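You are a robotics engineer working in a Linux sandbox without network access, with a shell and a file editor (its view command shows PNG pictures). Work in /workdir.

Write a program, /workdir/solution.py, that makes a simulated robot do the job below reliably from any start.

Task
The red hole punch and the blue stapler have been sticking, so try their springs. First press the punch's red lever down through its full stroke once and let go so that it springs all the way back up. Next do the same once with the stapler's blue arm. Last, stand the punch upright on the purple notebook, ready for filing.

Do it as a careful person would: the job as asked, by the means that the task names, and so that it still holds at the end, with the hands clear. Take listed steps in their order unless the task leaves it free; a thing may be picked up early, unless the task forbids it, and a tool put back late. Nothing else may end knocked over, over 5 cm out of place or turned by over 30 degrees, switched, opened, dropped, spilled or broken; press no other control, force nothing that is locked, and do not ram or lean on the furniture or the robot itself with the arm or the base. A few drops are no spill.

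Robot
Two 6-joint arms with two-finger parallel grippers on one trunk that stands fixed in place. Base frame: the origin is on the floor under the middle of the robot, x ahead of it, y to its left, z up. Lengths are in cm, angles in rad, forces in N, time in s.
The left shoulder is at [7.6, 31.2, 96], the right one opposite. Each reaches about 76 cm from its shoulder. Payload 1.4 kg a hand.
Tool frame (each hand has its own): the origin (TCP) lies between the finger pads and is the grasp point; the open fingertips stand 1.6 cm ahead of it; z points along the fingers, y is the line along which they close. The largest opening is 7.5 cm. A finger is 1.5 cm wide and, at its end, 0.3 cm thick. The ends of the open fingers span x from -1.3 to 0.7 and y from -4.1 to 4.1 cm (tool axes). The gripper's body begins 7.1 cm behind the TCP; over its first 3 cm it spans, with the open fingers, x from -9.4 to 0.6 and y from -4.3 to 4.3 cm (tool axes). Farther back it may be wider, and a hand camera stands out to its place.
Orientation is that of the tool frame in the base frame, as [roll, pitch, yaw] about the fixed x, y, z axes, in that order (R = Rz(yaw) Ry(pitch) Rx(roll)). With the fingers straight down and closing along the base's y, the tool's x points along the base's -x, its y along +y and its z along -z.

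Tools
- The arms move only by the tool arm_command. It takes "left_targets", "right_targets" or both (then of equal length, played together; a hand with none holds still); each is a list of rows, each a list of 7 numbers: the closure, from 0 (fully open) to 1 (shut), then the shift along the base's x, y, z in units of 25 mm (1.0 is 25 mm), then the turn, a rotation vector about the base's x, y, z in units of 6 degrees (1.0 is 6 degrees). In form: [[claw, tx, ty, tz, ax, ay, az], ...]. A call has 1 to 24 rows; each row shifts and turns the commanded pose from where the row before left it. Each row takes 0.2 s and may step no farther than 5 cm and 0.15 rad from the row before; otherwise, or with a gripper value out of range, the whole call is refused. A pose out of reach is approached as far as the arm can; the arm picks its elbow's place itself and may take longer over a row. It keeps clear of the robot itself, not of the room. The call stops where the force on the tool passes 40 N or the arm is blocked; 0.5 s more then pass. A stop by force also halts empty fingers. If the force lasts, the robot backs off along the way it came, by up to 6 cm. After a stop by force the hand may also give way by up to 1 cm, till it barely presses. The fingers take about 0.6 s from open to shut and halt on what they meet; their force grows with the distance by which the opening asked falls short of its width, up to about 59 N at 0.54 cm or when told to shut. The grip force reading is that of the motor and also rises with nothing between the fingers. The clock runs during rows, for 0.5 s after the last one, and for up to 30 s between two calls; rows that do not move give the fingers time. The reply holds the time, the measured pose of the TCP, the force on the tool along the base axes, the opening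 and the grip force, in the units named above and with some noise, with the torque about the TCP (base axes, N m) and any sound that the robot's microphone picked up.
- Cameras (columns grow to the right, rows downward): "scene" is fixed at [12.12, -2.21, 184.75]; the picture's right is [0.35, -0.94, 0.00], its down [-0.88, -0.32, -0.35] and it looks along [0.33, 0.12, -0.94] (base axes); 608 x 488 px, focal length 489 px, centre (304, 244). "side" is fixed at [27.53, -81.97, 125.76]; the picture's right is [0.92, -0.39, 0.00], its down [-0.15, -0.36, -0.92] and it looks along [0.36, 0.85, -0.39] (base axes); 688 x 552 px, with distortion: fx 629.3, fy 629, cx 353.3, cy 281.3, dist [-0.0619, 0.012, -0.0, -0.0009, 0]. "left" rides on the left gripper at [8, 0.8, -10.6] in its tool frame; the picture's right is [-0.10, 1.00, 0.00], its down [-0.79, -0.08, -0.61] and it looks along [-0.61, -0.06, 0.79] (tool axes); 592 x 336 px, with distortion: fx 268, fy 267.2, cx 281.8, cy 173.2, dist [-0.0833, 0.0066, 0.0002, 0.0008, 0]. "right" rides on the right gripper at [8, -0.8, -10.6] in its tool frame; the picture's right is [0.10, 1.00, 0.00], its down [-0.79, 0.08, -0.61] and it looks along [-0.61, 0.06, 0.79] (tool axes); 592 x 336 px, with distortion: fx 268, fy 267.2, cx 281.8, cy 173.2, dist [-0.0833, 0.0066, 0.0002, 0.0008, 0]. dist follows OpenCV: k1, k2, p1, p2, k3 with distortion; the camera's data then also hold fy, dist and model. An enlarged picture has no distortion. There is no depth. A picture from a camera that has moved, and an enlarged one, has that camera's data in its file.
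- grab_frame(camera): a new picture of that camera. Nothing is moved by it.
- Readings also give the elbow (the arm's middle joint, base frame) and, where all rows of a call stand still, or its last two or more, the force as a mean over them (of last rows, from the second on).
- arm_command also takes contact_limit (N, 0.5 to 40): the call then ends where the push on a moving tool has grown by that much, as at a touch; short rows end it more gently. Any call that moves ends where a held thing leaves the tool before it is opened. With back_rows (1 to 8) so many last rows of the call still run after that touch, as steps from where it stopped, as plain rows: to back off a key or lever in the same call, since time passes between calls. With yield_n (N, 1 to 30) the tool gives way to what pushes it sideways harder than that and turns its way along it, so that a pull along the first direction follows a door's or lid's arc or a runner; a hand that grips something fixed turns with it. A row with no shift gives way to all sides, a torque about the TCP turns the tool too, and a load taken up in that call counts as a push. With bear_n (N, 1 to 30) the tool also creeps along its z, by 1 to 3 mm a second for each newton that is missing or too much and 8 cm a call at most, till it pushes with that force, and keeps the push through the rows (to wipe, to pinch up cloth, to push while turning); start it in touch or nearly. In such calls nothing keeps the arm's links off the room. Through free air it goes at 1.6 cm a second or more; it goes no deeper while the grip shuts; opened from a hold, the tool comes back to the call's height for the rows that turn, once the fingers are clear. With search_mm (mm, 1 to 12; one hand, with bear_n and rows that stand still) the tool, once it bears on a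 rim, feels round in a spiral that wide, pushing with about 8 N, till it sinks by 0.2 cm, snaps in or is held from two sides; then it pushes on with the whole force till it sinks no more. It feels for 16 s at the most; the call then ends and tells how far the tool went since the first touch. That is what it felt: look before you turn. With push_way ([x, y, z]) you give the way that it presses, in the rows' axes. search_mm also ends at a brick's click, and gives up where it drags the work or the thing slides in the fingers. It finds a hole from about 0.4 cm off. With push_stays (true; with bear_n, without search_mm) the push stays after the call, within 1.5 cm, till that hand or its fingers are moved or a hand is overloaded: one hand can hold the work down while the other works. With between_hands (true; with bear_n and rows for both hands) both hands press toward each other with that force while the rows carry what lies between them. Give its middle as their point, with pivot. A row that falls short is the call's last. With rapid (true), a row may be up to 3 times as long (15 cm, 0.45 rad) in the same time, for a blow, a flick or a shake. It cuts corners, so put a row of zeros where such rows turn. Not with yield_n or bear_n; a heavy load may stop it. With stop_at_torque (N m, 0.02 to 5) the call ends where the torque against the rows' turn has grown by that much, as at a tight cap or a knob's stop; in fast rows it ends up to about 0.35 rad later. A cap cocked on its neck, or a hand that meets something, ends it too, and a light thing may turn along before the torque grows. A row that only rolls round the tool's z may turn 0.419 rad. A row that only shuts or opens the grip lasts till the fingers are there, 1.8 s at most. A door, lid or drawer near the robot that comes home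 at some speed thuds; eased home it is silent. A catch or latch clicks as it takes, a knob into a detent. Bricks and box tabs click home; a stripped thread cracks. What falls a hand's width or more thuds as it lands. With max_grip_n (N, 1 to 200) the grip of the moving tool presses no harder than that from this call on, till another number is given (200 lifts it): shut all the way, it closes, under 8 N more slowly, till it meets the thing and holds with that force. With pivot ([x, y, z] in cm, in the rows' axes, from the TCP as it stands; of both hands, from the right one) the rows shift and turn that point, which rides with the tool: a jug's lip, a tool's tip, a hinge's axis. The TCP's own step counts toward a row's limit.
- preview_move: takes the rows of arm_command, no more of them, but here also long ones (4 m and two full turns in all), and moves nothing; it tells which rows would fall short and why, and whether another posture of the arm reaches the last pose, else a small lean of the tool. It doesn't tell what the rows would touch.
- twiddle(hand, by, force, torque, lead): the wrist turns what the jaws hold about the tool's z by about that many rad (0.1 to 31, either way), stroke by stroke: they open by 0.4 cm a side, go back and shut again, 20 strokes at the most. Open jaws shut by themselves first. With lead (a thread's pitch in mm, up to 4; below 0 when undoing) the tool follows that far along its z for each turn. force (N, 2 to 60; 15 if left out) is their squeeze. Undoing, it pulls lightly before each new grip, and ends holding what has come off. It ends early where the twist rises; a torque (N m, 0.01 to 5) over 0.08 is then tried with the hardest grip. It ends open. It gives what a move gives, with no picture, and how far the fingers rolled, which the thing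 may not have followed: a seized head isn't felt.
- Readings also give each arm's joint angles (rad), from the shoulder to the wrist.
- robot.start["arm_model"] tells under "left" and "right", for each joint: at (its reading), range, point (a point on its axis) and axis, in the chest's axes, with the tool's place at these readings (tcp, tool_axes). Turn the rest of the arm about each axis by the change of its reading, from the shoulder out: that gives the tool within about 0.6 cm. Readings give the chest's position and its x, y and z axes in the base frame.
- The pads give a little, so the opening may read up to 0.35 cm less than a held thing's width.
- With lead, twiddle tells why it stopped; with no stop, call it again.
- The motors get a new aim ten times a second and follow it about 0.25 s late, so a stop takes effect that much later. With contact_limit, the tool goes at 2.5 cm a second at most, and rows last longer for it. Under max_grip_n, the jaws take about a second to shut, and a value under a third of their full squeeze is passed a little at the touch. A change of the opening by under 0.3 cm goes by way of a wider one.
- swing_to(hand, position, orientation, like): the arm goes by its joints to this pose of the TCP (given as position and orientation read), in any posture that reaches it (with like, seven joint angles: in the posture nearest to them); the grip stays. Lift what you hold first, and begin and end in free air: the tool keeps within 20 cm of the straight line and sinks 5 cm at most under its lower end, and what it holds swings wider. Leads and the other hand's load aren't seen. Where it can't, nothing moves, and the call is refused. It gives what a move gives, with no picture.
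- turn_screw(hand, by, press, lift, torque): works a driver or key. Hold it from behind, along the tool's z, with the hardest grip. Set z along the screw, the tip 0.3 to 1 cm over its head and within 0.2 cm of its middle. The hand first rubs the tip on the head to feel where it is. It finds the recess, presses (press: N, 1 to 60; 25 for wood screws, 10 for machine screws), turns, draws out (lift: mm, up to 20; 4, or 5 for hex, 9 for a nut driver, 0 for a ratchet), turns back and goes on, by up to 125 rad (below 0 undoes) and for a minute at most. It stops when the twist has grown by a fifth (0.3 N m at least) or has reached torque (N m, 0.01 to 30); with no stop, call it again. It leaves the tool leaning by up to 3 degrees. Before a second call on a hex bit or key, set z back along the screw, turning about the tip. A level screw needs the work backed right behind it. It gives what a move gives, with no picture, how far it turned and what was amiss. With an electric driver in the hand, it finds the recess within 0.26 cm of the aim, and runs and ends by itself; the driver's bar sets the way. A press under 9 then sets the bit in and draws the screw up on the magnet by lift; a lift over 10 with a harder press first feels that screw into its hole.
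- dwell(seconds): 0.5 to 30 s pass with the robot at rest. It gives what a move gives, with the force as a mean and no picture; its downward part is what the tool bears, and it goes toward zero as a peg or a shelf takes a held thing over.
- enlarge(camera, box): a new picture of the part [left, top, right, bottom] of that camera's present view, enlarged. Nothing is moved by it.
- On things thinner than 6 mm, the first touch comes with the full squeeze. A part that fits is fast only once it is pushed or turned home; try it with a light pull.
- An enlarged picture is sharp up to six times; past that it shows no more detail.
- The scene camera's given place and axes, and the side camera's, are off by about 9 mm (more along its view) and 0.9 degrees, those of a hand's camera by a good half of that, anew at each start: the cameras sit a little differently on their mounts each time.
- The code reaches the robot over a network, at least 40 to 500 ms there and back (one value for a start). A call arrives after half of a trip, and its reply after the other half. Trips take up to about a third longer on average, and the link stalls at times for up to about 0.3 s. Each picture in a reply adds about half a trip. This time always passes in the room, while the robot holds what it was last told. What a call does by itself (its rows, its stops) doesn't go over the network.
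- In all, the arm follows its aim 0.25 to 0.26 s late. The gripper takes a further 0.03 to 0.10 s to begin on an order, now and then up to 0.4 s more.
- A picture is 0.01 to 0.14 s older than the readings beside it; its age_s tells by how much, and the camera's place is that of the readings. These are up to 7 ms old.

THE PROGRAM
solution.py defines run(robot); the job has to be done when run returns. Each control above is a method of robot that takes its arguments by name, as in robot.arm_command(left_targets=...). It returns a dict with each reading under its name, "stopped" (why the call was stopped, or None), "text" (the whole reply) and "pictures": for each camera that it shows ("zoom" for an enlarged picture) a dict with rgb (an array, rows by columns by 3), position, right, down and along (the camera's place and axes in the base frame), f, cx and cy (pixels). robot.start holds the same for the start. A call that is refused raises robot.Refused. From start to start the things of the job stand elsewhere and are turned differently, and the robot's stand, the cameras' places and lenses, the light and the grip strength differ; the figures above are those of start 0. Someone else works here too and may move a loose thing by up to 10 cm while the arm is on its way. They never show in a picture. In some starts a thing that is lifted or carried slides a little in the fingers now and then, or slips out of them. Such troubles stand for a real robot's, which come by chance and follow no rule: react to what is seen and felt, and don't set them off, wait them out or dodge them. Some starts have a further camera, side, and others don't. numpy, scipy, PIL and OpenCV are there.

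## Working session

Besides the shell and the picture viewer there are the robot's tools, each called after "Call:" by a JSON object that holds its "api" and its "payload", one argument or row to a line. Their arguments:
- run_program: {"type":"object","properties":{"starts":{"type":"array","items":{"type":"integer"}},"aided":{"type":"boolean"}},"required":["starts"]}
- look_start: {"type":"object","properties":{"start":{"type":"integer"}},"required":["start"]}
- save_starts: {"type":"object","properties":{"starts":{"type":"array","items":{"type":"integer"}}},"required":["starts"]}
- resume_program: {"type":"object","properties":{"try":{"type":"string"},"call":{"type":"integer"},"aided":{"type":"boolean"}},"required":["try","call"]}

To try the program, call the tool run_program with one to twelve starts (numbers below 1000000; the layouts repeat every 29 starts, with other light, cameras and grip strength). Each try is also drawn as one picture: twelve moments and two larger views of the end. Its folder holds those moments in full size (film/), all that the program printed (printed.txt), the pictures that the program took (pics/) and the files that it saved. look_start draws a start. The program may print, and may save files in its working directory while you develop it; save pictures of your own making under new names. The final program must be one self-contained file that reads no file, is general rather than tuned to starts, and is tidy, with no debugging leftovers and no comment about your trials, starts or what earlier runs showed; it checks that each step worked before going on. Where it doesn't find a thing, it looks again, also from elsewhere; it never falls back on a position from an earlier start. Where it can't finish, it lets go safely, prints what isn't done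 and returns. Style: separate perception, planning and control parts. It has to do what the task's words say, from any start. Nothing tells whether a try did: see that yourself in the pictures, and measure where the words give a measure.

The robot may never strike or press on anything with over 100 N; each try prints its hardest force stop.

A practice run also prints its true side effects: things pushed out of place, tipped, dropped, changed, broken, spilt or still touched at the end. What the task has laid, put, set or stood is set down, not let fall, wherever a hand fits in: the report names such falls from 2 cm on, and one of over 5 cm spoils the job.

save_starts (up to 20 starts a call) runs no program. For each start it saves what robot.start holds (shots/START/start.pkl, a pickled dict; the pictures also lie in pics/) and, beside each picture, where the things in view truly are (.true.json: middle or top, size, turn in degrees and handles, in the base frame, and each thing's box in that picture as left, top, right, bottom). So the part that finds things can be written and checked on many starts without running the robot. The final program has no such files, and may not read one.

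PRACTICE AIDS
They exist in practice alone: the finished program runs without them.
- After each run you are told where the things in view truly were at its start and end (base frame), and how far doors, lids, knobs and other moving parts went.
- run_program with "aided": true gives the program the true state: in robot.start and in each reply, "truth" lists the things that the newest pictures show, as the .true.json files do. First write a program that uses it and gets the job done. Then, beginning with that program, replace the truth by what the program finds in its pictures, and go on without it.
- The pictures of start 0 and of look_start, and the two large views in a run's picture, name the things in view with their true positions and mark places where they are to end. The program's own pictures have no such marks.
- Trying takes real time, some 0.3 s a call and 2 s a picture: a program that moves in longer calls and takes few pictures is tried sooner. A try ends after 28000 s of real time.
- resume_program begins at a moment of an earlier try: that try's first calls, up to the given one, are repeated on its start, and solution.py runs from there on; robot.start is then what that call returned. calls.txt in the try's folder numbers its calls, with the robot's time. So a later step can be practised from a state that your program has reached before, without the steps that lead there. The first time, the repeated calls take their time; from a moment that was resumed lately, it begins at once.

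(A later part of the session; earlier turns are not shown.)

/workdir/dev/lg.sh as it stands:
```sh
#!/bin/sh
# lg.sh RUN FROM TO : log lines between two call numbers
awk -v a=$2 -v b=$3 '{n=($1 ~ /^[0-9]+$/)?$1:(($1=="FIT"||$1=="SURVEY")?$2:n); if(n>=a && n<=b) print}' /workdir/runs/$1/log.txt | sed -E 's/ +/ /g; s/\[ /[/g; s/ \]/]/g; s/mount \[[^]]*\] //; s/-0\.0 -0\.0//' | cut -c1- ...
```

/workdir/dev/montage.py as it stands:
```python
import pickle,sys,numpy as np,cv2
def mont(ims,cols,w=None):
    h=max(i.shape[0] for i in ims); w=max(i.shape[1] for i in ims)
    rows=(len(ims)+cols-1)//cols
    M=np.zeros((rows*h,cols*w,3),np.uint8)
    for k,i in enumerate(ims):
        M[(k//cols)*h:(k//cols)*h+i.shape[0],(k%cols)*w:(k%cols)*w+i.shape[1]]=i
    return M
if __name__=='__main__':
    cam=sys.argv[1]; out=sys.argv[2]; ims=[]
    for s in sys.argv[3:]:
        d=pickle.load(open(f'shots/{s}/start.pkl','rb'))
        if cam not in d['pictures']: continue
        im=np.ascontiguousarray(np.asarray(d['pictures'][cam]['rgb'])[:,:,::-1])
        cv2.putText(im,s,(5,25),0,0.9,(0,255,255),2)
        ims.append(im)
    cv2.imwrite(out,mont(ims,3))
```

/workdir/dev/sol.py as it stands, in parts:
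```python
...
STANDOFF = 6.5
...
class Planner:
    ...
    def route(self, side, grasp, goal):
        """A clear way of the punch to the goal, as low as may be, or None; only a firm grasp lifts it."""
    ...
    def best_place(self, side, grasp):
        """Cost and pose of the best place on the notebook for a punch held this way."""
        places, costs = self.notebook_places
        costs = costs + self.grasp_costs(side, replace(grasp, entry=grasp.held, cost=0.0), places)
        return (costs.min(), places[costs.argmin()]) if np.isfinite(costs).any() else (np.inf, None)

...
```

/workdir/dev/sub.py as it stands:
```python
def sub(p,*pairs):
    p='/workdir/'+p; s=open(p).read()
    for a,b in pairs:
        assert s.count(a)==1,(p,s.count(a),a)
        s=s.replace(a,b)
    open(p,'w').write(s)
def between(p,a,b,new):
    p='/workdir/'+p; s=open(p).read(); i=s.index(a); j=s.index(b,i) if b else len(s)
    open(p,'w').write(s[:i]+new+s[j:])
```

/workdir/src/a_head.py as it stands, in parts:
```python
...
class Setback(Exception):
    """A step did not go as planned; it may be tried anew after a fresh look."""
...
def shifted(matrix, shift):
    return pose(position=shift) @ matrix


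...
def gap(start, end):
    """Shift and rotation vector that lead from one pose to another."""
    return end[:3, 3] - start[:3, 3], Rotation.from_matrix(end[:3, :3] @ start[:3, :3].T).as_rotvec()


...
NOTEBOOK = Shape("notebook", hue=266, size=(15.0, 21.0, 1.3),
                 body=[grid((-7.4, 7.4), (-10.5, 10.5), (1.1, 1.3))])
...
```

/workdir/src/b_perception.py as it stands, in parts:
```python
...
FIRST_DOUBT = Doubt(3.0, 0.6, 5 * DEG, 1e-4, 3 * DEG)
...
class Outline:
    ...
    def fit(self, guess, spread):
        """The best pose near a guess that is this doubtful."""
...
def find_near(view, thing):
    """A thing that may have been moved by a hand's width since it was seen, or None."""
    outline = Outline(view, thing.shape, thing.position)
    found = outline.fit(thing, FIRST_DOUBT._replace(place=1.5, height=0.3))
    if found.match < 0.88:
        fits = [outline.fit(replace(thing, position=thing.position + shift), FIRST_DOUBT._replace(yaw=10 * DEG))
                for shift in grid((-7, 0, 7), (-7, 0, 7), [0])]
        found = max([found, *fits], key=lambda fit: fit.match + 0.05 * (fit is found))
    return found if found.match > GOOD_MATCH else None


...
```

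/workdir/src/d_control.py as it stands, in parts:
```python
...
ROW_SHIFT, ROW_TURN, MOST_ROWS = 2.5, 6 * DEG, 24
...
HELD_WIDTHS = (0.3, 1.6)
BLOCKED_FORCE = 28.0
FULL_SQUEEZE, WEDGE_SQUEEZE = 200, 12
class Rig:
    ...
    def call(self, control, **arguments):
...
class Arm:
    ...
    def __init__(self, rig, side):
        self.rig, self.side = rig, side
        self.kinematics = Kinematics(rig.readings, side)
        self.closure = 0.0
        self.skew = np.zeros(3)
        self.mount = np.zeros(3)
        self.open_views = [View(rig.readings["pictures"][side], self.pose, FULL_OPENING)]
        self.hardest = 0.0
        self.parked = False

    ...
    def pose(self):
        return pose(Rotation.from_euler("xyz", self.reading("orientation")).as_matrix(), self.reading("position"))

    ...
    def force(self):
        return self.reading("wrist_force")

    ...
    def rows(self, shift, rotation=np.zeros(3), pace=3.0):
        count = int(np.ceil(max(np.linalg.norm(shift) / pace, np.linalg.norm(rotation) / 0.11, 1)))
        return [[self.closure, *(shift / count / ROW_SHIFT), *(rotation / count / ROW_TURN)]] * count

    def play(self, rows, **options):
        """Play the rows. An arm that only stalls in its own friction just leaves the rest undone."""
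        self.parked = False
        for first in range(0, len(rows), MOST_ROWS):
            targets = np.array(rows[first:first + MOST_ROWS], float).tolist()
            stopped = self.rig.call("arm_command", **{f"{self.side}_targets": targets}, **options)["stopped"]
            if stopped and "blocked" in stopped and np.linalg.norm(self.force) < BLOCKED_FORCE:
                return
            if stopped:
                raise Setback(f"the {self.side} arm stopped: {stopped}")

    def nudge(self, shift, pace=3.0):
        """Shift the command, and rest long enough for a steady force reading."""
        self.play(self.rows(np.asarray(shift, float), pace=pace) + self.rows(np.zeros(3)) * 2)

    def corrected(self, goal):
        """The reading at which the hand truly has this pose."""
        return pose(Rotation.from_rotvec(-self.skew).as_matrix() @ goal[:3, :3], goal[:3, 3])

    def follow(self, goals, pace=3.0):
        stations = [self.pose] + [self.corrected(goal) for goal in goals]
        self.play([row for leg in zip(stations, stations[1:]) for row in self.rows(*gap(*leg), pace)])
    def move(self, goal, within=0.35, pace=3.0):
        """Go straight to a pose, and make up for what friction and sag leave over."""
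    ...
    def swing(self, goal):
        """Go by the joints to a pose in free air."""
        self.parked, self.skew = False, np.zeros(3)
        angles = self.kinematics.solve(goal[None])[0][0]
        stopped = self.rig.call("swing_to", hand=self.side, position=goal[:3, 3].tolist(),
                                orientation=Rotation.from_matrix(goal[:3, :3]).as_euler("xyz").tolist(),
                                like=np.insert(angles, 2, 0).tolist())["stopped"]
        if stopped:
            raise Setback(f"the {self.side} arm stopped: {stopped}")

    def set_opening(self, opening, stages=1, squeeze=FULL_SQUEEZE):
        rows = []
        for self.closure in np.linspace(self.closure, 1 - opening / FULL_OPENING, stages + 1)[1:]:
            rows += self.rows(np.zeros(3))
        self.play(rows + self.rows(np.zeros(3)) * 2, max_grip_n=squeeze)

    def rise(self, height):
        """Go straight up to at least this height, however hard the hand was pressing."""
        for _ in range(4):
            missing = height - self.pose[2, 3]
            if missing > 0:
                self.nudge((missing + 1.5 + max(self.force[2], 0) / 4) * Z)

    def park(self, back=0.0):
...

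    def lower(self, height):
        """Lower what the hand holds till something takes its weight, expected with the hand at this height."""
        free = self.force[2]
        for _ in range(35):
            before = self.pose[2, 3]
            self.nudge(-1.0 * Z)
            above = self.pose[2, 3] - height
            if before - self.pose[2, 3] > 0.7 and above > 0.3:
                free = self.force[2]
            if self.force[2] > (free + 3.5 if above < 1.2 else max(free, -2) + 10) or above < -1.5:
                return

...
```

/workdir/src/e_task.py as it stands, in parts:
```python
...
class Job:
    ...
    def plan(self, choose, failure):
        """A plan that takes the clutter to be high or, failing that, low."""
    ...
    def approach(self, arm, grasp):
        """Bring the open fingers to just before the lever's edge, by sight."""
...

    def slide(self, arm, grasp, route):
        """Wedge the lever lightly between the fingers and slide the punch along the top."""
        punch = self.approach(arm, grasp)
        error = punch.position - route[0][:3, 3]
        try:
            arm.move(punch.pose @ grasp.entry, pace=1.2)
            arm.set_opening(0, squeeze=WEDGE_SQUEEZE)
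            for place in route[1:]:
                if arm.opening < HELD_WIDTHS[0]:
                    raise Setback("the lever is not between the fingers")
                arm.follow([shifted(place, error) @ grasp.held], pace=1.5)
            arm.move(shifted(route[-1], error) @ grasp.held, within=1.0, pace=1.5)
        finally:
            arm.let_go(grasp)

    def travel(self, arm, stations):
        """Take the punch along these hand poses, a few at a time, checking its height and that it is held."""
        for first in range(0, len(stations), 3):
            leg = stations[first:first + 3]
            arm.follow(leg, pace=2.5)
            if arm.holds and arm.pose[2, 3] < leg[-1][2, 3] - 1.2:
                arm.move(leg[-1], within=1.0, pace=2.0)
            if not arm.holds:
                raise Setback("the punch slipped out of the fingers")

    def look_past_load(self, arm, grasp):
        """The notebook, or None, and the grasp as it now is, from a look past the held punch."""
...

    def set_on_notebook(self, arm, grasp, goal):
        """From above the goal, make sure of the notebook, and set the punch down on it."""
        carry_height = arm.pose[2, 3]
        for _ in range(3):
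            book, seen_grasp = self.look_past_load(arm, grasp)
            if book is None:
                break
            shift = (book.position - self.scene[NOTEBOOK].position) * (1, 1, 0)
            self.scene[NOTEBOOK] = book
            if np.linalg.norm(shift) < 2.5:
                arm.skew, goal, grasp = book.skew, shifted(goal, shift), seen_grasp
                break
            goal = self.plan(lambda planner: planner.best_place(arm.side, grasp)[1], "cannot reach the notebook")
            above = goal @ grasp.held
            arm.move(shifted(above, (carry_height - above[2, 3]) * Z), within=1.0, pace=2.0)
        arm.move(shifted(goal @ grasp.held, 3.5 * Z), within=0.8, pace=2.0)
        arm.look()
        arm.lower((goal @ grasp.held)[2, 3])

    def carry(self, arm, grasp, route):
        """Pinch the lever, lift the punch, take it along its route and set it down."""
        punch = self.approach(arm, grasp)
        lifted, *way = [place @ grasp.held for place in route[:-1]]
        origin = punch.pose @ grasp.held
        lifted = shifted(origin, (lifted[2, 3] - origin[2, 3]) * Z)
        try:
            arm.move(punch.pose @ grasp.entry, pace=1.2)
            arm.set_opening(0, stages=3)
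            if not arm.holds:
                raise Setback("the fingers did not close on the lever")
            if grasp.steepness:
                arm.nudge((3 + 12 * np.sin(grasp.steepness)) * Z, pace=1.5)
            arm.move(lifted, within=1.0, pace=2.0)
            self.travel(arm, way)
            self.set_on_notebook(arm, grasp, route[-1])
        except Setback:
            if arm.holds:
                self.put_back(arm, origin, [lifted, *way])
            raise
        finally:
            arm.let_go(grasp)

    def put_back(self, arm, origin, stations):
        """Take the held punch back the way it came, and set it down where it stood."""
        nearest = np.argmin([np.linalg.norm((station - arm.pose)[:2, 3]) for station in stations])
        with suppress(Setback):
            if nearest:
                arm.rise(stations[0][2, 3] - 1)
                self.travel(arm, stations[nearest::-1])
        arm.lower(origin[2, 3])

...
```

View /workdir/dev/m1.png

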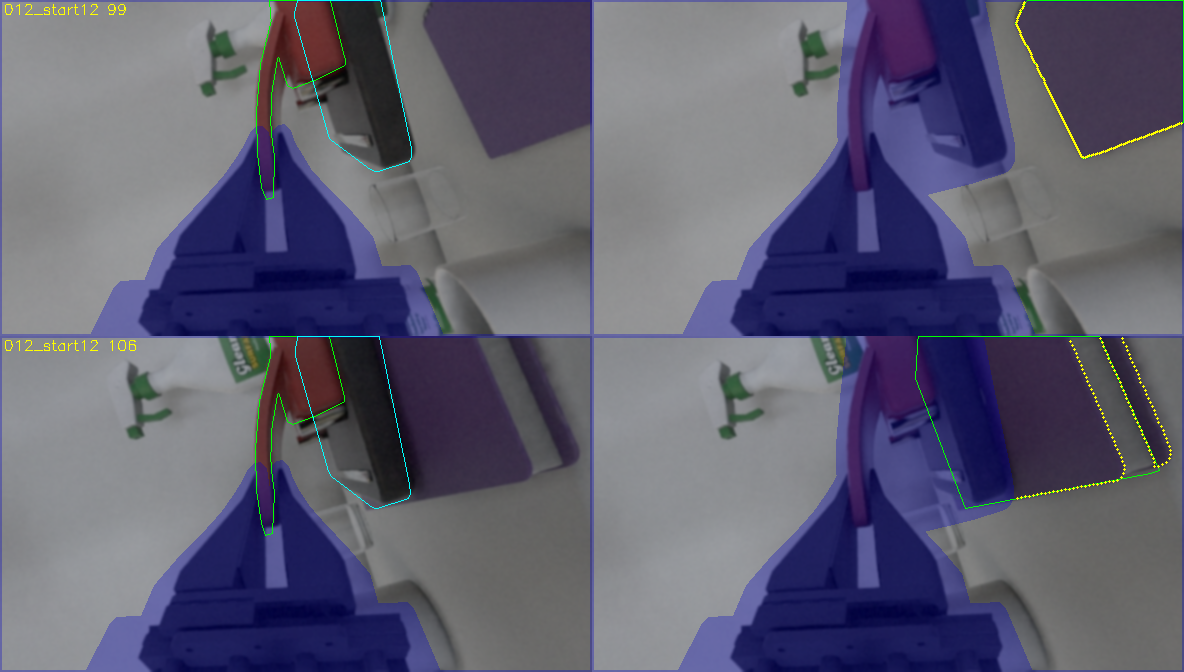

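```bash
cd /workdir && python3 - <<'E'
import sys; sys.path.insert(0,'dev')
from sub import *
sub('src/b_perception.py',('''    found = outline.fit(thing, FIRST_DOUBT._replace(place=1.5, height=0.3))
''','''    found = outline.fit(thing, FIRST_DOUBT._replace(place=2.0, height=1.2))
'''))
between('src/d_control.py','    def play(','    def nudge','''    def play(self, rows, **options):
        """Play the rows. An arm that only stalls in its own friction just leaves the rest undone."""
        self.parked = False
        for first in range(0, len(rows), MOST_ROWS):
            targets = np.array(rows[first:first + MOST_ROWS], float)
            stopped = self.rig.call("arm_command", **{f"{self.side}_targets": targets.tolist()}, **options)["stopped"]
            if stopped:
                self.command = self.pose
                if "blocked" in stopped and np.linalg.norm(self.force) < BLOCKED_FORCE:
                    return
                raise Setback(f"the {self.side} arm stopped: {stopped}")
            for row in targets:
                self.command = pose(Rotation.from_rotvec(row[4:] * ROW_TURN).as_matrix() @ self.command[:3, :3],
                                    self.command[:3, 3] + row[1:4] * ROW_SHIFT)

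    def steer(self, commands, pace=3.0):
        """Lead the command itself through these poses, whatever the readings are."""
        stations = [self.command, *commands]
        self.play([row for leg in zip(stations, stations[1:]) for row in self.rows(*gap(*leg), pace)])

''')
sub('src/d_control.py',
('''        self.closure = 0.0
''','''        self.command = self.pose
        self.closure = 0.0
'''),
('''                                like=np.insert(angles, 2, 0).tolist())["stopped"]
''','''                                like=np.insert(angles, 2, 0).tolist())["stopped"]
        self.command = self.pose if stopped else goal
'''),
('''                self.nudge((missing + 1.5 + max(self.force[2], 0) / 4) * Z)
''','''                self.nudge((missing + 1.5 + max(self.pose[2, 3] - self.command[2, 3], 0)) * Z)
'''))
between('src/d_control.py','    def lower(',None,'''    def lower(self):
        """Lower what the hand holds till something takes its weight, and ease the arm."""
        sinking, stalls = False, 0
        for _ in range(35):
            before = self.pose[2, 3]
            self.nudge(-0.8 * Z)
            stalls = stalls + 1 if before - self.pose[2, 3] < 0.3 else 0
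            sinking |= before - self.pose[2, 3] > 0.55
            if stalls > 1 and sinking or stalls and self.command[2, 3] < self.pose[2, 3] - 0.5:
                break
        self.steer([shifted(self.pose, -0.8 * Z)], pace=1.0)

    def let_go(self, grasp):
        """Open slowly and draw the fingers back off the lever, rising a little."""
        self.set_opening(grasp.opening, stages=5, squeeze=FULL_SQUEEZE if grasp.firm else WEDGE_SQUEEZE)
        back = -self.pose[:3, 2]
        back[2] = max(back[2], 0.2)
        self.steer([shifted(self.pose, 0.5 * Z + share * STANDOFF * back) for share in (0.2, 1)], pace=1.5)
''')
between('src/e_task.py','    def slide(','    def travel','''    def slide(self, arm, grasp, route):
        """Wedge the lever lightly between the fingers and slide the punch along the top."""
        punch = self.approach(arm, grasp)
        try:
            arm.move(punch.pose @ grasp.entry, pace=1.2)
            arm.set_opening(0, squeeze=WEDGE_SQUEEZE)
            if arm.opening < HELD_WIDTHS[0]:
                raise Setback("the lever is not between the fingers")
            hold = np.linalg.inv(route[0]) @ shifted(arm.pose, 1.0 * Z)
            arm.steer([place @ hold for place in route], pace=1.0)
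            arm.steer([shifted(arm.pose, -1.0 * Z)])
        finally:
            arm.let_go(grasp)

''')
between('src/e_task.py','    def set_on_notebook','    def carry','''    def set_on_notebook(self, arm, grasp, goal):
        """From above the goal, make sure of the notebook, and set the punch down on it."""
        carry_height = arm.pose[2, 3]
        for _ in range(3):
            book, seen_grasp = self.look_past_load(arm, grasp)
            if book is None:
                break
            shift = book.position - self.scene[NOTEBOOK].position
            if np.linalg.norm(shift[:2]) < 3.0:
                arm.skew, goal, grasp = book.skew, shifted(goal, shift), seen_grasp
                break
            self.scene[NOTEBOOK] = replace(book, position=book.position - shift[2] * Z)
            goal = self.plan(lambda planner: planner.best_place(arm.side, grasp)[1], "cannot reach the notebook")
            above = goal @ grasp.held
            arm.move(shifted(above, (carry_height - above[2, 3]) * Z), within=1.0, pace=2.0)
        arm.move(shifted(goal @ grasp.held, 5.0 * Z), within=1.0, pace=2.0)
        arm.lower()

''')
sub('src/e_task.py',('self.put_back(arm, origin, [lifted, *way])','self.put_back(arm, [lifted, *way])'),
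('def put_back(self, arm, origin, stations)','def put_back(self, arm, stations)'),('arm.lower(origin[2, 3])','arm.lower()'),
('''        origin = punch.pose @ grasp.held
        lifted = shifted(origin, (lifted[2, 3] - origin[2, 3]) * Z)
''','''        lifted = shifted(punch.pose @ grasp.held, (route[0][2, 3] - punch.position[2]) * Z)
'''),
('''        lifted, *way = [place @ grasp.held for place in route[:-1]]
''','''        way = [place @ grasp.held for place in route[1:-1]]
'''))
E
sh dev/build.sh dev/dbg.py; python3 -c "import sys; sys.path.insert(0,'dev'); import sol"
```

```text
(no output)
```

Call:
{"api": "run_program", "payload": {
  "starts": [2],
  "aided": true
}}

```text
start 2: the program ran to its end; ended at 252 s after 190 calls; force stops 0; side effects: none; picture: runs/013_start2/film.png
truly, at the start (base frame, cm): hole punch lever middle [67.4, 23.5, 85.8], turned to -0.0 degrees (shut 0.0, open 16.0); stapler arm middle [64.1, 10.0, 84.1], turned to -0.0 degrees (shut 0.0, open 9.0); hole punch middle [66.7, 22.7, 81.9], turned 137.0 degrees; notebook middle [65.5, -23.1, 80.6], turned 89.0 degrees; sponge middle [63.7, -40.0, 81.6]; mug middle [65.7, -3.0, 84.7], turned 150.0 degrees; spray bottle middle [81.7, -38.0, 93.5], turned -90.0 degrees; spray bottle trigger middle [81.7, -34.3, 102.5], turned to -0.0 degrees (shut 0.0, open 20.0)
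truly, at the end (base frame, cm): hole punch lever middle [64.7, -21.7, 87.1], turned to -0.0 degrees (shut 0.0, open 16.0); stapler arm middle [64.2, 10.0, 84.1], turned to -0.0 degrees (shut 0.0, open 9.0); hole punch middle [64.9, -22.7, 83.2], turned -170.0 degrees; notebook middle [65.5, -23.1, 80.6], turned 89.0 degrees
truly, parts that move: hole punch lever turns from 0 (shut) to 16 (open) degrees: -0 at the start, -0 to 16 on the way, -0 at the end; stapler arm turns from 0 (shut) to 9 (open) degrees: -0 at the start, -0 to 9 on the way, -0 at the end; spray bottle trigger turns from 0 (shut) to 20 (open) degrees: -0 at the start, -0 to -0 on the way, -0 at the end; top sideboard drawer slides from 0 (shut) to 308 (open) mm: 0 at the start, 0 to 0 on the way, 0 at the end
Trying again: the hole punch never stood firm
Trying again: the hole punch never stood firm
Done.
```

```bash
cd /workdir && sh dev/lg.sh 013_start2 4 24 150; echo ...; sh dev/lg.sh 013_start2 25 400 150 | grep -n -A200 -m1 "slide" | cut -d- -f2- | head -70;  grep -n "PLAN\|>>>" runs/013_start2/log.txt
```

```text
SURVEY 5 hole punch [65.31 24.98 80.02] y137 m0.97; stapler [62.61 12.17 80.] y-90 m0.97; notebook [64.2 -20.64 79.97] y89 m0.97; off [0. 0. 0.] front
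PLAN left slope 55 y_z -0.57
 6 l swing -> [56.55 22.65 95.57] F [-7.3 0.4 -1.3] w 7.49 P[66.7, 22.7, 81.9] y137 t0  
FIT 7 hole punch [67.09 23.4 79.22] yaw 136.8 ang -0.0 skew [0.9 -0.51 1.1] m 0.99 c 9 d [1.78 -1.57 -0.79] ERR [0.39 0.7 -0.78] -0.2
 8 l [0. 0. 0.] -> [56.68 22.62 95.59] F [-2.9 0. -0.2] w 0.0 P[66.7, 22.7, 81.9] y137 t0  
 9 l [11.55 3. -4.56] -> [68.04 25.69 91.12] F [-13.2 0.4 -1.6] w 0.0 P[66.7, 22.7, 81.9] y137 t0  
FIT 10 hole punch [66.81 22.68 79.22] yaw 136.9 ang -0.0 skew [-0.94 1.08 1.13] m 0.99 c 6 d [-0.28 -0.72 -0.] ERR [0.11 -0.02 -0.78] -0.1
 11 l [-0.06 -0.53 -1.] -> [68.25 25.36 90.52] F [-1.2 0.1 2.] w 0.0 P[66.7, 22.7, 81.9] y137 t0  
 12 l [-0.21 -0.3 -1.] -> [68.09 25.15 89.42] F [2.2 0.9 1.3] w 0.0 P[60.4, 25.0, 81.9] y131 t0  
 13 l [-0.1 -0.15 -1.] -> [68.02 24.94 88.41] F [3.1 0.7 1.4] w 0.0 P[59.4, 25.3, 81.9] y130 t0  
 14 l [-0.05 0. -1.] -> [68. 24.93 87.6] F [1.2 0.1 1.7] w 0.0 P[59.4, 25.3, 81.9] y130 t0  
 15 l [0.01 0.06 -1.] -> [68.09 24.94 86.64] F [1.1 0.2 2.2] w 0.0 P[59.4, 25.3, 81.9] y130 t0  
 16 l [0.15 0.27 -1.] -> [68.23 25.11 85.46] F [-6.1 -0.1 1.7] w 0.0 P[59.4, 25.3, 81.9] y130 t0  
 17 l [0.17 0.27 -1.] -> [68.73 25.32 85.17] F [-6.2 -0.5 2.7] w 0.0 P[59.4, 25.3, 81.9] y130 t0  
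 18 l [-0.2 0.13 -1.] -> [69.14 25.45 84.95] F [1.2 -0.2 3.8] w 0.0 P[59.4, 25.3, 81.9] y130 t0  
 19 l [-0.5 0.03 -1.] -> [69.54 25.5 84.56] F [6.4 0.3 4.] w 0.0 P[59.4, 25.3, 81.9] y130 t0 2.0 -0.0 
 20 l [-0.8 0. -1.] -> [69.66 25.59 84.65] F [9. 0.3 3.4] w 0.0 P[59.4, 25.3, 81.9] y130 t0 2.6 -0.0 
 21 l [-0.8 -0.06 -1.] -> [69.73 25.55 84.79] F [9.4 -0.1 3.8] w 0.0 P[59.4, 25.3, 81.9] y130 t0 2.4 -0.0 
 22 l [-0.8 -0.03 -1.] -> [69.72 25.54 84.97] F [9.6 -0.2 4.2] w 0.0 P[59.4, 25.3, 81.9] y130 t0 2.1 -0.0 
 23 l [-0.8 -0.03 -1.] -> [69.72 25.66 84.92] F [10.5 -0.1 4.6] w 0.0 P[59.4, 25.3, 81.9] y130 t0 2.9 -0.0 
 24 l [-0.8 -0.12 -1.] -> [69.2 25.62 84.31] F [8.4 0.2 6.4] w 0.0 P[58.6, 25.2, 81.9] y130 t0 7.5 -0.0 
...
121:PLAN left d105/m35/n slide [58.94 22.33 80.01] yaw 180 h 0.0
 140 l swing -> [46.57 31.9 95.27] F [0.6 2. 3.9] w 7.49 P[54.6, 23.9, 81.9] y138 t0  
FIT 141 hole punch [55.64 24.01 78.98] yaw 137.1 ang -0.0 skew [1.31 -1.23 0.81] m 0.98 c 5 d [0.69 -0.32 -1.03] ERR [1.04 0.11 -1.02] -0.9
 142 l [0. 0. 0.] -> [46.49 31.9 94.98] F [0.6 0.5 1.5] w 5.38 P[54.6, 23.9, 81.9] y138 t0  
 143 l [3.11 -1.18 -5.86] -> [49.15 30.53 88.96] F [-2.8 0.2 2.7] w 5.38 P[54.6, 23.9, 81.9] y138 t0  
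FIT 144 hole punch [55.65 23.65 79.07] yaw 137.6 ang -0.0 skew [0.36 -0.7 1.05] m 0.99 c 8 d [0.01 -0.36 0.09] ERR [1.05 -0.25 -0.93] -0.4
 145 l [2.58 -0.99 -1.13] -> [51.76 29.88 87.84] F [-1.5 -0.5 1.1] w 5.38 P[54.6, 23.9, 81.9] y138 t0  
FIT 146 hole punch [55.6 23.67 79.12] yaw 138.0 ang -0.0 skew [0.4 -0.7 1.09] m 0.99 c 5 d [-0.05 0.03 0.05] ERR [1. -0.23 -0.88] -0.0
 147 l [2.98 -1.41 -1.91] -> [54.82 28.23 85.74] F [-3.7 0.3 1.4] w 5.38 P[54.6, 23.9, 81.9] y138 t0  
 148 l [0. 0. 0.] -> [55.28 28.04 86.42] F [-2.8 -0. 1.4] w 2.54 P[54.6, 23.7, 82.4] y139 t5 (far_down -3 side 5) 1.8 -0.0 
 149 l [1.68 -2.89 1.63] -> [57.34 24.38 89.16] F [-5.8 -0.6 2.4] w 0.94 P[57.8, 19.9, 85.0] y178 t30 (far_down -13 side 27) 0.9 -0.0 
 150 l [0.63 -0.93 0.74] -> [57.62 24.15 89.14] F [-5.6 1.3 4.3] w 0.94 P[58.1, 19.9, 85.0] y178 t29 (far_down -13 side 26) 0.2 -0.0 
 151 l [0. 0. 0.] -> [56.92 24.54 87.47] F [-2. 0.4 1.3] w 5.38 P[57.5, 20.0, 82.2] y176 t4 (far_down 0 side 3)  
 152 l [-5.82 -1.75 2.88] -> [51.87 22.61 91.24] F [3.4 -0.7 -1.3] w 5.34 P[56.2, 19.0, 81.9] y-172 t0  
 153 l [0. 0. 5.46] -> [51.31 22.67 95.92] F [0.2 0.6 -2.6] w 5.34 P[56.2, 19.0, 81.9] y-172 t0  
 154 l swing -> [21.99 51.95 99.6] F [-0.1 -1.5 -2.9] w 5.34 P[56.2, 19.0, 81.9] y-172 t0  
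 155 l [0. 0. 0.] -> [21.98 51.94 99.65] F [-0.1 -1.7 -2.2] w 7.45 P[56.2, 19.0, 81.9] y-172 t0  
SURVEY 157 hole punch [56.66 19.37 80.01] y-172 m0.98; stapler [64.58 10.33 80.] y-90 m0.96; notebook [66.09 -22.5 79.97] y89 m0.96; off [1.89 -1.85 0
PLAN left d44/m0/n final [64.59 -22.47 81.27] yaw -170 h 13.8
 158 l swing -> [47.95 26.1 97.12] F [2.2 1.4 0.4] w 7.45 P[56.2, 19.0, 81.9] y-172 t0  
FIT 159 hole punch [57.63 18.71 78.87] yaw -172.1 ang -0.0 skew [0.34 0.25 0.41] m 0.97 c 33 d [0.96 -0.66 -1.14] ERR [1.43 -0.29 -1.13] -0.1
 160 l [0. 0. 0.] -> [47.9 26.06 97.07] F [0.2 0.5 2.3] w 4.17 P[56.2, 19.0, 81.9] y-172 t0  
 161 l [0.84 -0.73 -10.49] -> [48.29 25.13 86.63] F [-1.6 0.5 3.9] w 4.17 P[56.2, 19.0, 81.9] y-172 t0  
FIT 162 hole punch [57.34 18.52 79.45] yaw -171.5 ang -0.0 skew [-1.49 -1.1 0.83] m 0.88 c 56 d [-0.29 -0.19 0.58] ERR [1.14 -0.48 -0.55] 0.5
 163 l [2.26 -1.64 0.1] -> [50.73 23.47 86.72] F [0.1 0.5 -2.3] w 4.17 P[56.2, 19.0, 81.9] y-172 t0  
FIT 164 hole punch [57.43 18.48 79.42] yaw -171.6 ang -0.0 skew [-1.37 -1.55 0.92] m 0.89 c 57 d [0.09 -0.04 -0.03] ERR [1.23 -0.52 -0.58] 0.4
 165 l [2.95 -2.21 -0.62] -> [53.61 21.49 86.03] F [-2. 0. -0.6] w 4.17 P[56.2, 19.0, 81.9] y-172 t0  
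 166 l [0. 0. 0.] -> [53.6 21.52 85.88] F [-3.2 0.2 1.5] w 0.9 P[56.2, 19.0, 81.9] y-172 t0 0.1 -0.0 
 167 l [0.08 -0.26 14.57] -> [53.18 21.41 96.83] F [0.7 -0.6 -7.] w 0.94 P[55.6, 18.6, 92.2] y-172 t7 (far_down 1 side 7)  
 168 l [0.5 -0.15 3.62] -> [53.79 21.27 99.96] F [-5.2 0.6 -4.5] w 0.94 P[56.5, 18.3, 95.6] y-173 t2 (far_down -1 side 2)  
 169 l [1.28 -10.54 0.49] -> [54.81 10.75 100.91] F [-4.6 1.5 -3.] w 0.94 P[57.7, 7.8, 96.6] y-174 t1 (far_down 0 side -1)  
 170 l [2.39 -11.47 -0.46] -> [57.39 -0.5 99.52] F [-6.8 3.3 -3.8] w 0.9 P[60.2, -3.6, 94.8] y-176 t3 (far_down 2 side 2)  
 171 l [1.95 -11.66 0.93] -> [59.22 -12.38 99.67] F [0.2 -0.5 -3.7] w 0.9 P[62.3, -15.4, 94.8] y-176 t2 (far_down 0 side 1)  
 172 l [1.55 -7.41 0.78] -> [61.18 -19.62 100.11] F [-11.4 11.3 -4.8] w 0.9 P[64.3, -22.7, 95.1] y-175 t2 (far_down 0 side 2)  
FIT 173 hole punch [65.6 -23.04 93.52] yaw -170.8 ang -0.0 skew [-2.05 -2.25 4.28] m 0.90 c 42 d [0.63 -0.7 0.08] ERR [1.3 -0.34 0.52] 4.2
FIT 173 notebook [67.05 -23.12 79.91] yaw 89.6 ang -0.0 skew [-0.23 -0.87 0.76] m 1.00 c 1 d [0.97 -0.63 -0.07] ERR [1.55 -0.02 -0.09] 0.6
 174 l [-0.09 -0.12 -7.31] -> [61.26 -19.74 92.93] F [-1.4 2.2 -0.1] w 0.9 P[64.8, -22.5, 88.1] y-171 t1 (far_down 0 side 1)  
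 175 l [0. 0. -0.8] -> [61.23 -19.82 92.68] F [0.6 0.1 -0.8] w 0.9 P[64.8, -22.6, 87.9] y-171 t1 (far_down -1 side 1)  
 176 l [0. 0. -0.8] -> [61.09 -19.78 91.64] F [-2. 1.9 -1.] w 0.9 P[64.7, -22.5, 86.8] y-170 t1 (far_down -1 side 1)  
 177 l [0. 0. -0.8] -> [61.11 -19.75 90.85] F [-0.4 0.6 -1.1] w 0.9 P[64.7, -22.5, 86.1] y-170 t1 (far_down -2 side 1)  
 178 l [0. 0. -0.8] -> [61.08 -19.76 90.12] F [0.5 0.2 -1.] w 0.9 P[64.7, -22.5, 85.3] y-170 t1 (far_down -1 side 1)  
 179 l [0. 0. -0.8] -> [61.04 -19.77 89.28] F [0.9 -0.4 -0.9] w 0.9 P[64.6, -22.5, 84.5] y-170 t1 (far_down -1 side 1)  
 180 l [0. 0. -0.8] -> [60.99 -19.68 88.16] F [-2.5 1.8 -0.8] w 0.9 P[64.5, -22.4, 83.3] y-170 t1 (far_down -1 side 1)  
 181 l [0. 0. -0.8] -> [61. -19.71 88.01] F [-3.9 3.8 0.4] w 0.9 P[64.6, -22.5, 83.3] y-170 t1 (far_down -1 side 0)  
 182 l [0. 0. -0.8] -> [61.17 -19.76 88.02] F [-6.5 5.8 1.4] w 0.9 P[64.8, -22.7, 83.5] y-170 t3 (far_down -3 side -1)  
 183 l [-0.3 0.47 -4.73] -> [61.25 -19.72 87.83] F [-3. 3. 2.7] w 0.9 P[64.9, -22.7, 83.5] y-170 t3 (far_down -3 side -1) 0.2 -0.0 
 184 l [0. 0. 0.] -> [61.21 -19.76 87.87] F [0.2 -0.2 0.1] w 4.21 P[64.9, -22.7, 83.2] y-170 t0  
 185 l [-5.53 3.24 2.45] -> [55.77 -16.46 88.5] F [6.1 -4.8 -4.] w 4.21 P[64.9, -22.7, 83.2] y-170 t0  
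 186 l [0. 0. 8.] -> [55.59 -16.48 96.41] F [-0.1 0.7 -2.6] w 4.21 P[64.9, -22.7, 83.2] y-170 t0  
 187 l swing -> [22.11 52.37 100.02] F [4. 3.7 1.6] w 4.21 P[64.9, -22.7, 83.2] y-170 t0  
 188 l [0. 0. 0.] -> [22.15 52.37 100.01] F [-0.2 -0.2 0.1] w 7.49 P[64.9, -22.7, 83.2] y-170 t0  
SURVEY 190 hole punch [65.59 -22.69 81.3] y-170 m0.97; stapler [64.61 10.13 80.] y-90 m0.94; notebook [66.23 -22.67 79.98] y89 m0.90; off [1.9 -1.99 0
>>> Done.
5:PLAN left slope 55 y_z -0.57
45:>>> Trying again: the hole punch never stood firm
50:PLAN left slope 55 y_z 0.00
90:>>> Trying again: the hole punch never stood firm
95:PLAN left slope 65 y_z 0.00
120:PLAN left slope 55 y_z 0.00
145:PLAN left d105/m35/n slide [58.94 22.33 80.01] yaw 180 h 0.0
163:PLAN left d44/m0/n final [ 64.59 -22.47  81.27] yaw -170 h 13.8
197:>>> Done.
```

```bash
cd /workdir && sh dev/lg.sh 013_start2 25 92 130 | awk 'NR<=4 || (NR>=17 && NR<=48) || NR>=60' ; python3 dev/ov.py 013_start2:7,10,146,164
```

```text
 25 l [-0.73 -0.09 -1.] -> [70.1 25.55 86.16] F [10. 0.8 6.8] w 0.0 P[58.6, 25.2, 81.9] y130 t0 0.1 -0.0 stopped in row 3 (left ha
 26 l [-0.8 -0.14 -1.] -> [69.87 25.52 86.19] F [7.9 0.7 1.1] w 0.0 P[58.6, 25.2, 81.9] y130 t0 0.5 -0.0 
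 27 l [-0.8 -0.14 -1.] -> [69.81 25.54 86.1] F [7.1 0.5 3.2] w 0.0 P[58.6, 25.2, 81.9] y130 t0 3.2 -0.0 
 28 l [-0.8 -0.14 -1.] -> [69.38 25.5 86.27] F [6.4 0.2 3.9] w 0.0 P[58.6, 25.2, 81.9] y130 t0 2.6 -0.0 
 41 l [-0.37 0.06 -1.] -> [67.73 24.82 87.99] F [-0.5 0.7 10.6] w 0.0 P[58.3, 25.1, 81.9] y131 t0 10.5 -0.0 
 42 l [-0.33 0.07 -1.] -> [67.67 24.85 88.15] F [-3.2 0.6 12.4] w 0.0 P[58.3, 25.1, 81.9] y131 t0 11.3 -0.0 
 43 l [0. 0. 12.77] -> [64.69 24.64 90.57] F [0.1 -0.1 -2.8] w 0.0 P[58.3, 25.1, 81.9] y132 t0  
 44 l [0. 0. 1.96] -> [64.61 24.62 92.55] F [0. -0.1 -3.] w 0.0 P[58.3, 25.1, 81.9] y132 t0  
>>> Trying again: the hole punch never stood firm
 45 l [0. 0. 3.95] -> [64.65 24.62 96.37] F [0.1 0.2 -3.2] w 0.0 P[58.3, 25.1, 81.9] y132 t0  
 46 l swing -> [21.91 51.97 99.52] F [-1.7 -3.7 -4.4] w 0.0 P[58.3, 25.1, 81.9] y132 t0  
 47 l [0. 0. 0.] -> [21.92 51.93 99.55] F [-0. 0.1 0.1] w 7.49 P[58.3, 25.1, 81.9] y132 t0  
SURVEY 49 hole punch [58.62 25.81 80.01] y132 m0.98; stapler [64.41 10.6 80.] y-90 m0.96; notebook [65.89 -22.24 79.97] y89 m0.96;
PLAN left slope 55 y_z 0.00
 50 l swing -> [48.41 26.18 94.54] F [-2.8 0.9 1.] w 7.49 P[58.3, 25.1, 81.9] y132 t0  
FIT 51 hole punch [58.75 25.56 79.14] yaw 132.2 ang -0.0 skew [-0.5 -0.9 1.89] m 0.98 c 11 d [0.13 -0.25 -0.87] ERR [0.45 0.46 -0.
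 52 l [0. 0. 0.] -> [48.34 26.14 94.35] F [0.2 -0.2 1.4] w 0.0 P[58.3, 25.1, 81.9] y132 t0  
 53 l [11.72 1.46 -3.4] -> [59.75 27.58 90.77] F [-9.7 -0.8 -1.6] w 0.0 P[58.3, 25.1, 81.9] y132 t0  
FIT 54 hole punch [58.7 25.31 79.37] yaw 132.2 ang -0.0 skew [-0.39 -1.15 1.9] m 0.99 c 3 d [-0.06 -0.25 0.23] ERR [0.4 0.21 -0.63
 55 l [0.19 -0.15 -1.] -> [59.99 27.47 90.11] F [-2.3 -0. 1.8] w 0.0 P[58.3, 25.1, 81.9] y132 t0  
 56 l [0.02 -0.07 -1.] -> [60.19 27.44 89.51] F [-0. -0.2 2.] w 0.0 P[58.3, 25.1, 81.9] y132 t0  
 57 l [-0.12 -0.05 -1.] -> [60.15 27.38 88.46] F [0.2 -0. 2.2] w 0.0 P[58.3, 25.1, 81.9] y132 t0  
 58 l [-0.1 -0.01 -1.] -> [60.32 27.51 87.96] F [2.9 0.2 5.7] w 0.0 P[58.3, 25.1, 81.9] y132 t0 4.0 -0.0 
 59 l [-0.23 -0.1 -1.] -> [60.39 27.53 87.64] F [3.6 0. 5.8] w 0.0 P[58.3, 25.1, 81.9] y132 t0 6.3 -0.0 
 60 l [-0.22 -0.05 -1.] -> [60.48 27.56 87.28] F [2.2 0.1 7.8] w 0.0 P[58.3, 25.1, 81.9] y132 t0 9.2 -0.0 
 61 l [0.04 0.01 -1.] -> [60.56 27.59 87.08] F [-3. 0.4 9.6] w 0.0 P[58.3, 25.1, 81.9] y131 t0 10.3 -0.0 
 62 l [-0.28 0.03 -1.] -> [60.66 27.65 86.65] F [-3.8 0.8 11.] w 0.0 P[58.3, 25.1, 81.9] y131 t0 13.6 -0.0 
 63 l [-0.33 0.05 -1.] -> [60.87 27.69 86.29] F [-3.4 0.8 13.4] w 0.0 P[58.3, 25.0, 81.9] y131 t0 16.0 -0.0 
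 64 l [-0.3 0.05 -1.] -> [61.27 27.71 86.21] F [-4.3 1. 14.1] w 0.0 P[58.3, 25.0, 82.0] y131 t1 (far_down -16 side 0) 16.0 -0.0 
 65 l [-0.56 0.07 -1.] -> [63.42 27.03 86.44] F [-0.6 0.1 9.8] w 0.0 P[58.3, 25.0, 81.9] y131 t0 8.4 -0.0 
 66 l [-0.33 0.02 -1.] -> [63.54 27.09 85.81] F [0.8 -0.2 10.2] w 0.0 P[58.3, 25.0, 81.9] y131 t0 12.5 -0.0 
 67 l [-0.05 -0.01 -1.] -> [63.66 27.21 85.31] F [-0.2 0.3 11.2] w 0.0 P[58.3, 25.0, 81.9] y131 t0 15.2 -0.0 
 68 l [-0.11 0.02 -1.] -> [65. 27.55 86.2] F [-0.2 0. 11.9] w 0.0 P[58.2, 24.9, 81.9] y131 t0 0.0 -0.0 stopped in row 3 (left hand
 69 l [-0.31 0.02 -1.] -> [65.06 27.55 86.13] F [3.2 0.5 3.3] w 0.0 P[58.2, 24.9, 81.9] y131 t0 0.1 -0.0 
 70 l [-0.8 0.16 -1.] -> [65.16 27.68 85.92] F [6.6 0.1 2.8] w 0.0 P[58.2, 24.9, 81.9] y131 t0 2.0 -0.0 
 71 l [-0.8 0.1 -1.] -> [65.23 27.76 85.83] F [7. -0. 3.] w 0.0 P[58.2, 24.9, 81.9] y131 t0 2.8 -0.0 
 83 l [-0.8 -0.03 -0.1] -> [61.08 27.27 86.75] F [6.8 2.1 2.1] w 0.0 P[55.8, 24.3, 81.9] y133 t0 1.6 -0.0 
 84 l [-0.8 0.08 -0.1] -> [60.24 27.32 86.67] F [7. 1.4 2.] w 0.0 P[55.1, 24.0, 81.9] y135 t0 2.2 -0.0 
 85 l [-0.55 0.06 -1.] -> [60.03 27.27 86.71] F [3.7 2.1 7.1] w 0.0 P[55.0, 24.0, 81.9] y135 t0 1.7 -0.0 
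 86 l [-0.08 0.14 -0.1] -> [59.94 27.35 86.64] F [3.9 0.7 7.2] w 0.0 P[54.9, 23.9, 81.9] y136 t0 2.5 -0.0 
 87 l [0. 0. 11.3] -> [56.28 26.67 90.74] F [-0.7 0.9 -2.8] w 0.0 P[54.5, 23.9, 81.9] y138 t0  
 88 l [0. 0. 1.71] -> [56.21 26.63 92.59] F [-0.5 0. -3.4] w 0.0 P[54.5, 23.9, 81.9] y138 t0  
>>> Trying again: the hole punch never stood firm
 89 l [0. 0. 3.91] -> [56.17 26.59 96.24] F [-0. 0.4 -3.1] w 0.0 P[54.5, 23.9, 81.9] y138 t0  
 90 l swing -> [21.94 52.03 99.55] F [0.7 -0.5 -4.6] w 0.0 P[54.5, 23.9, 81.9] y138 t0  
 91 l [0. 0. 0.] -> [21.92 51.97 99.73] F [0. -0.4 -1.7] w 7.49 P[54.5, 23.9, 81.9] y138 t0  
```

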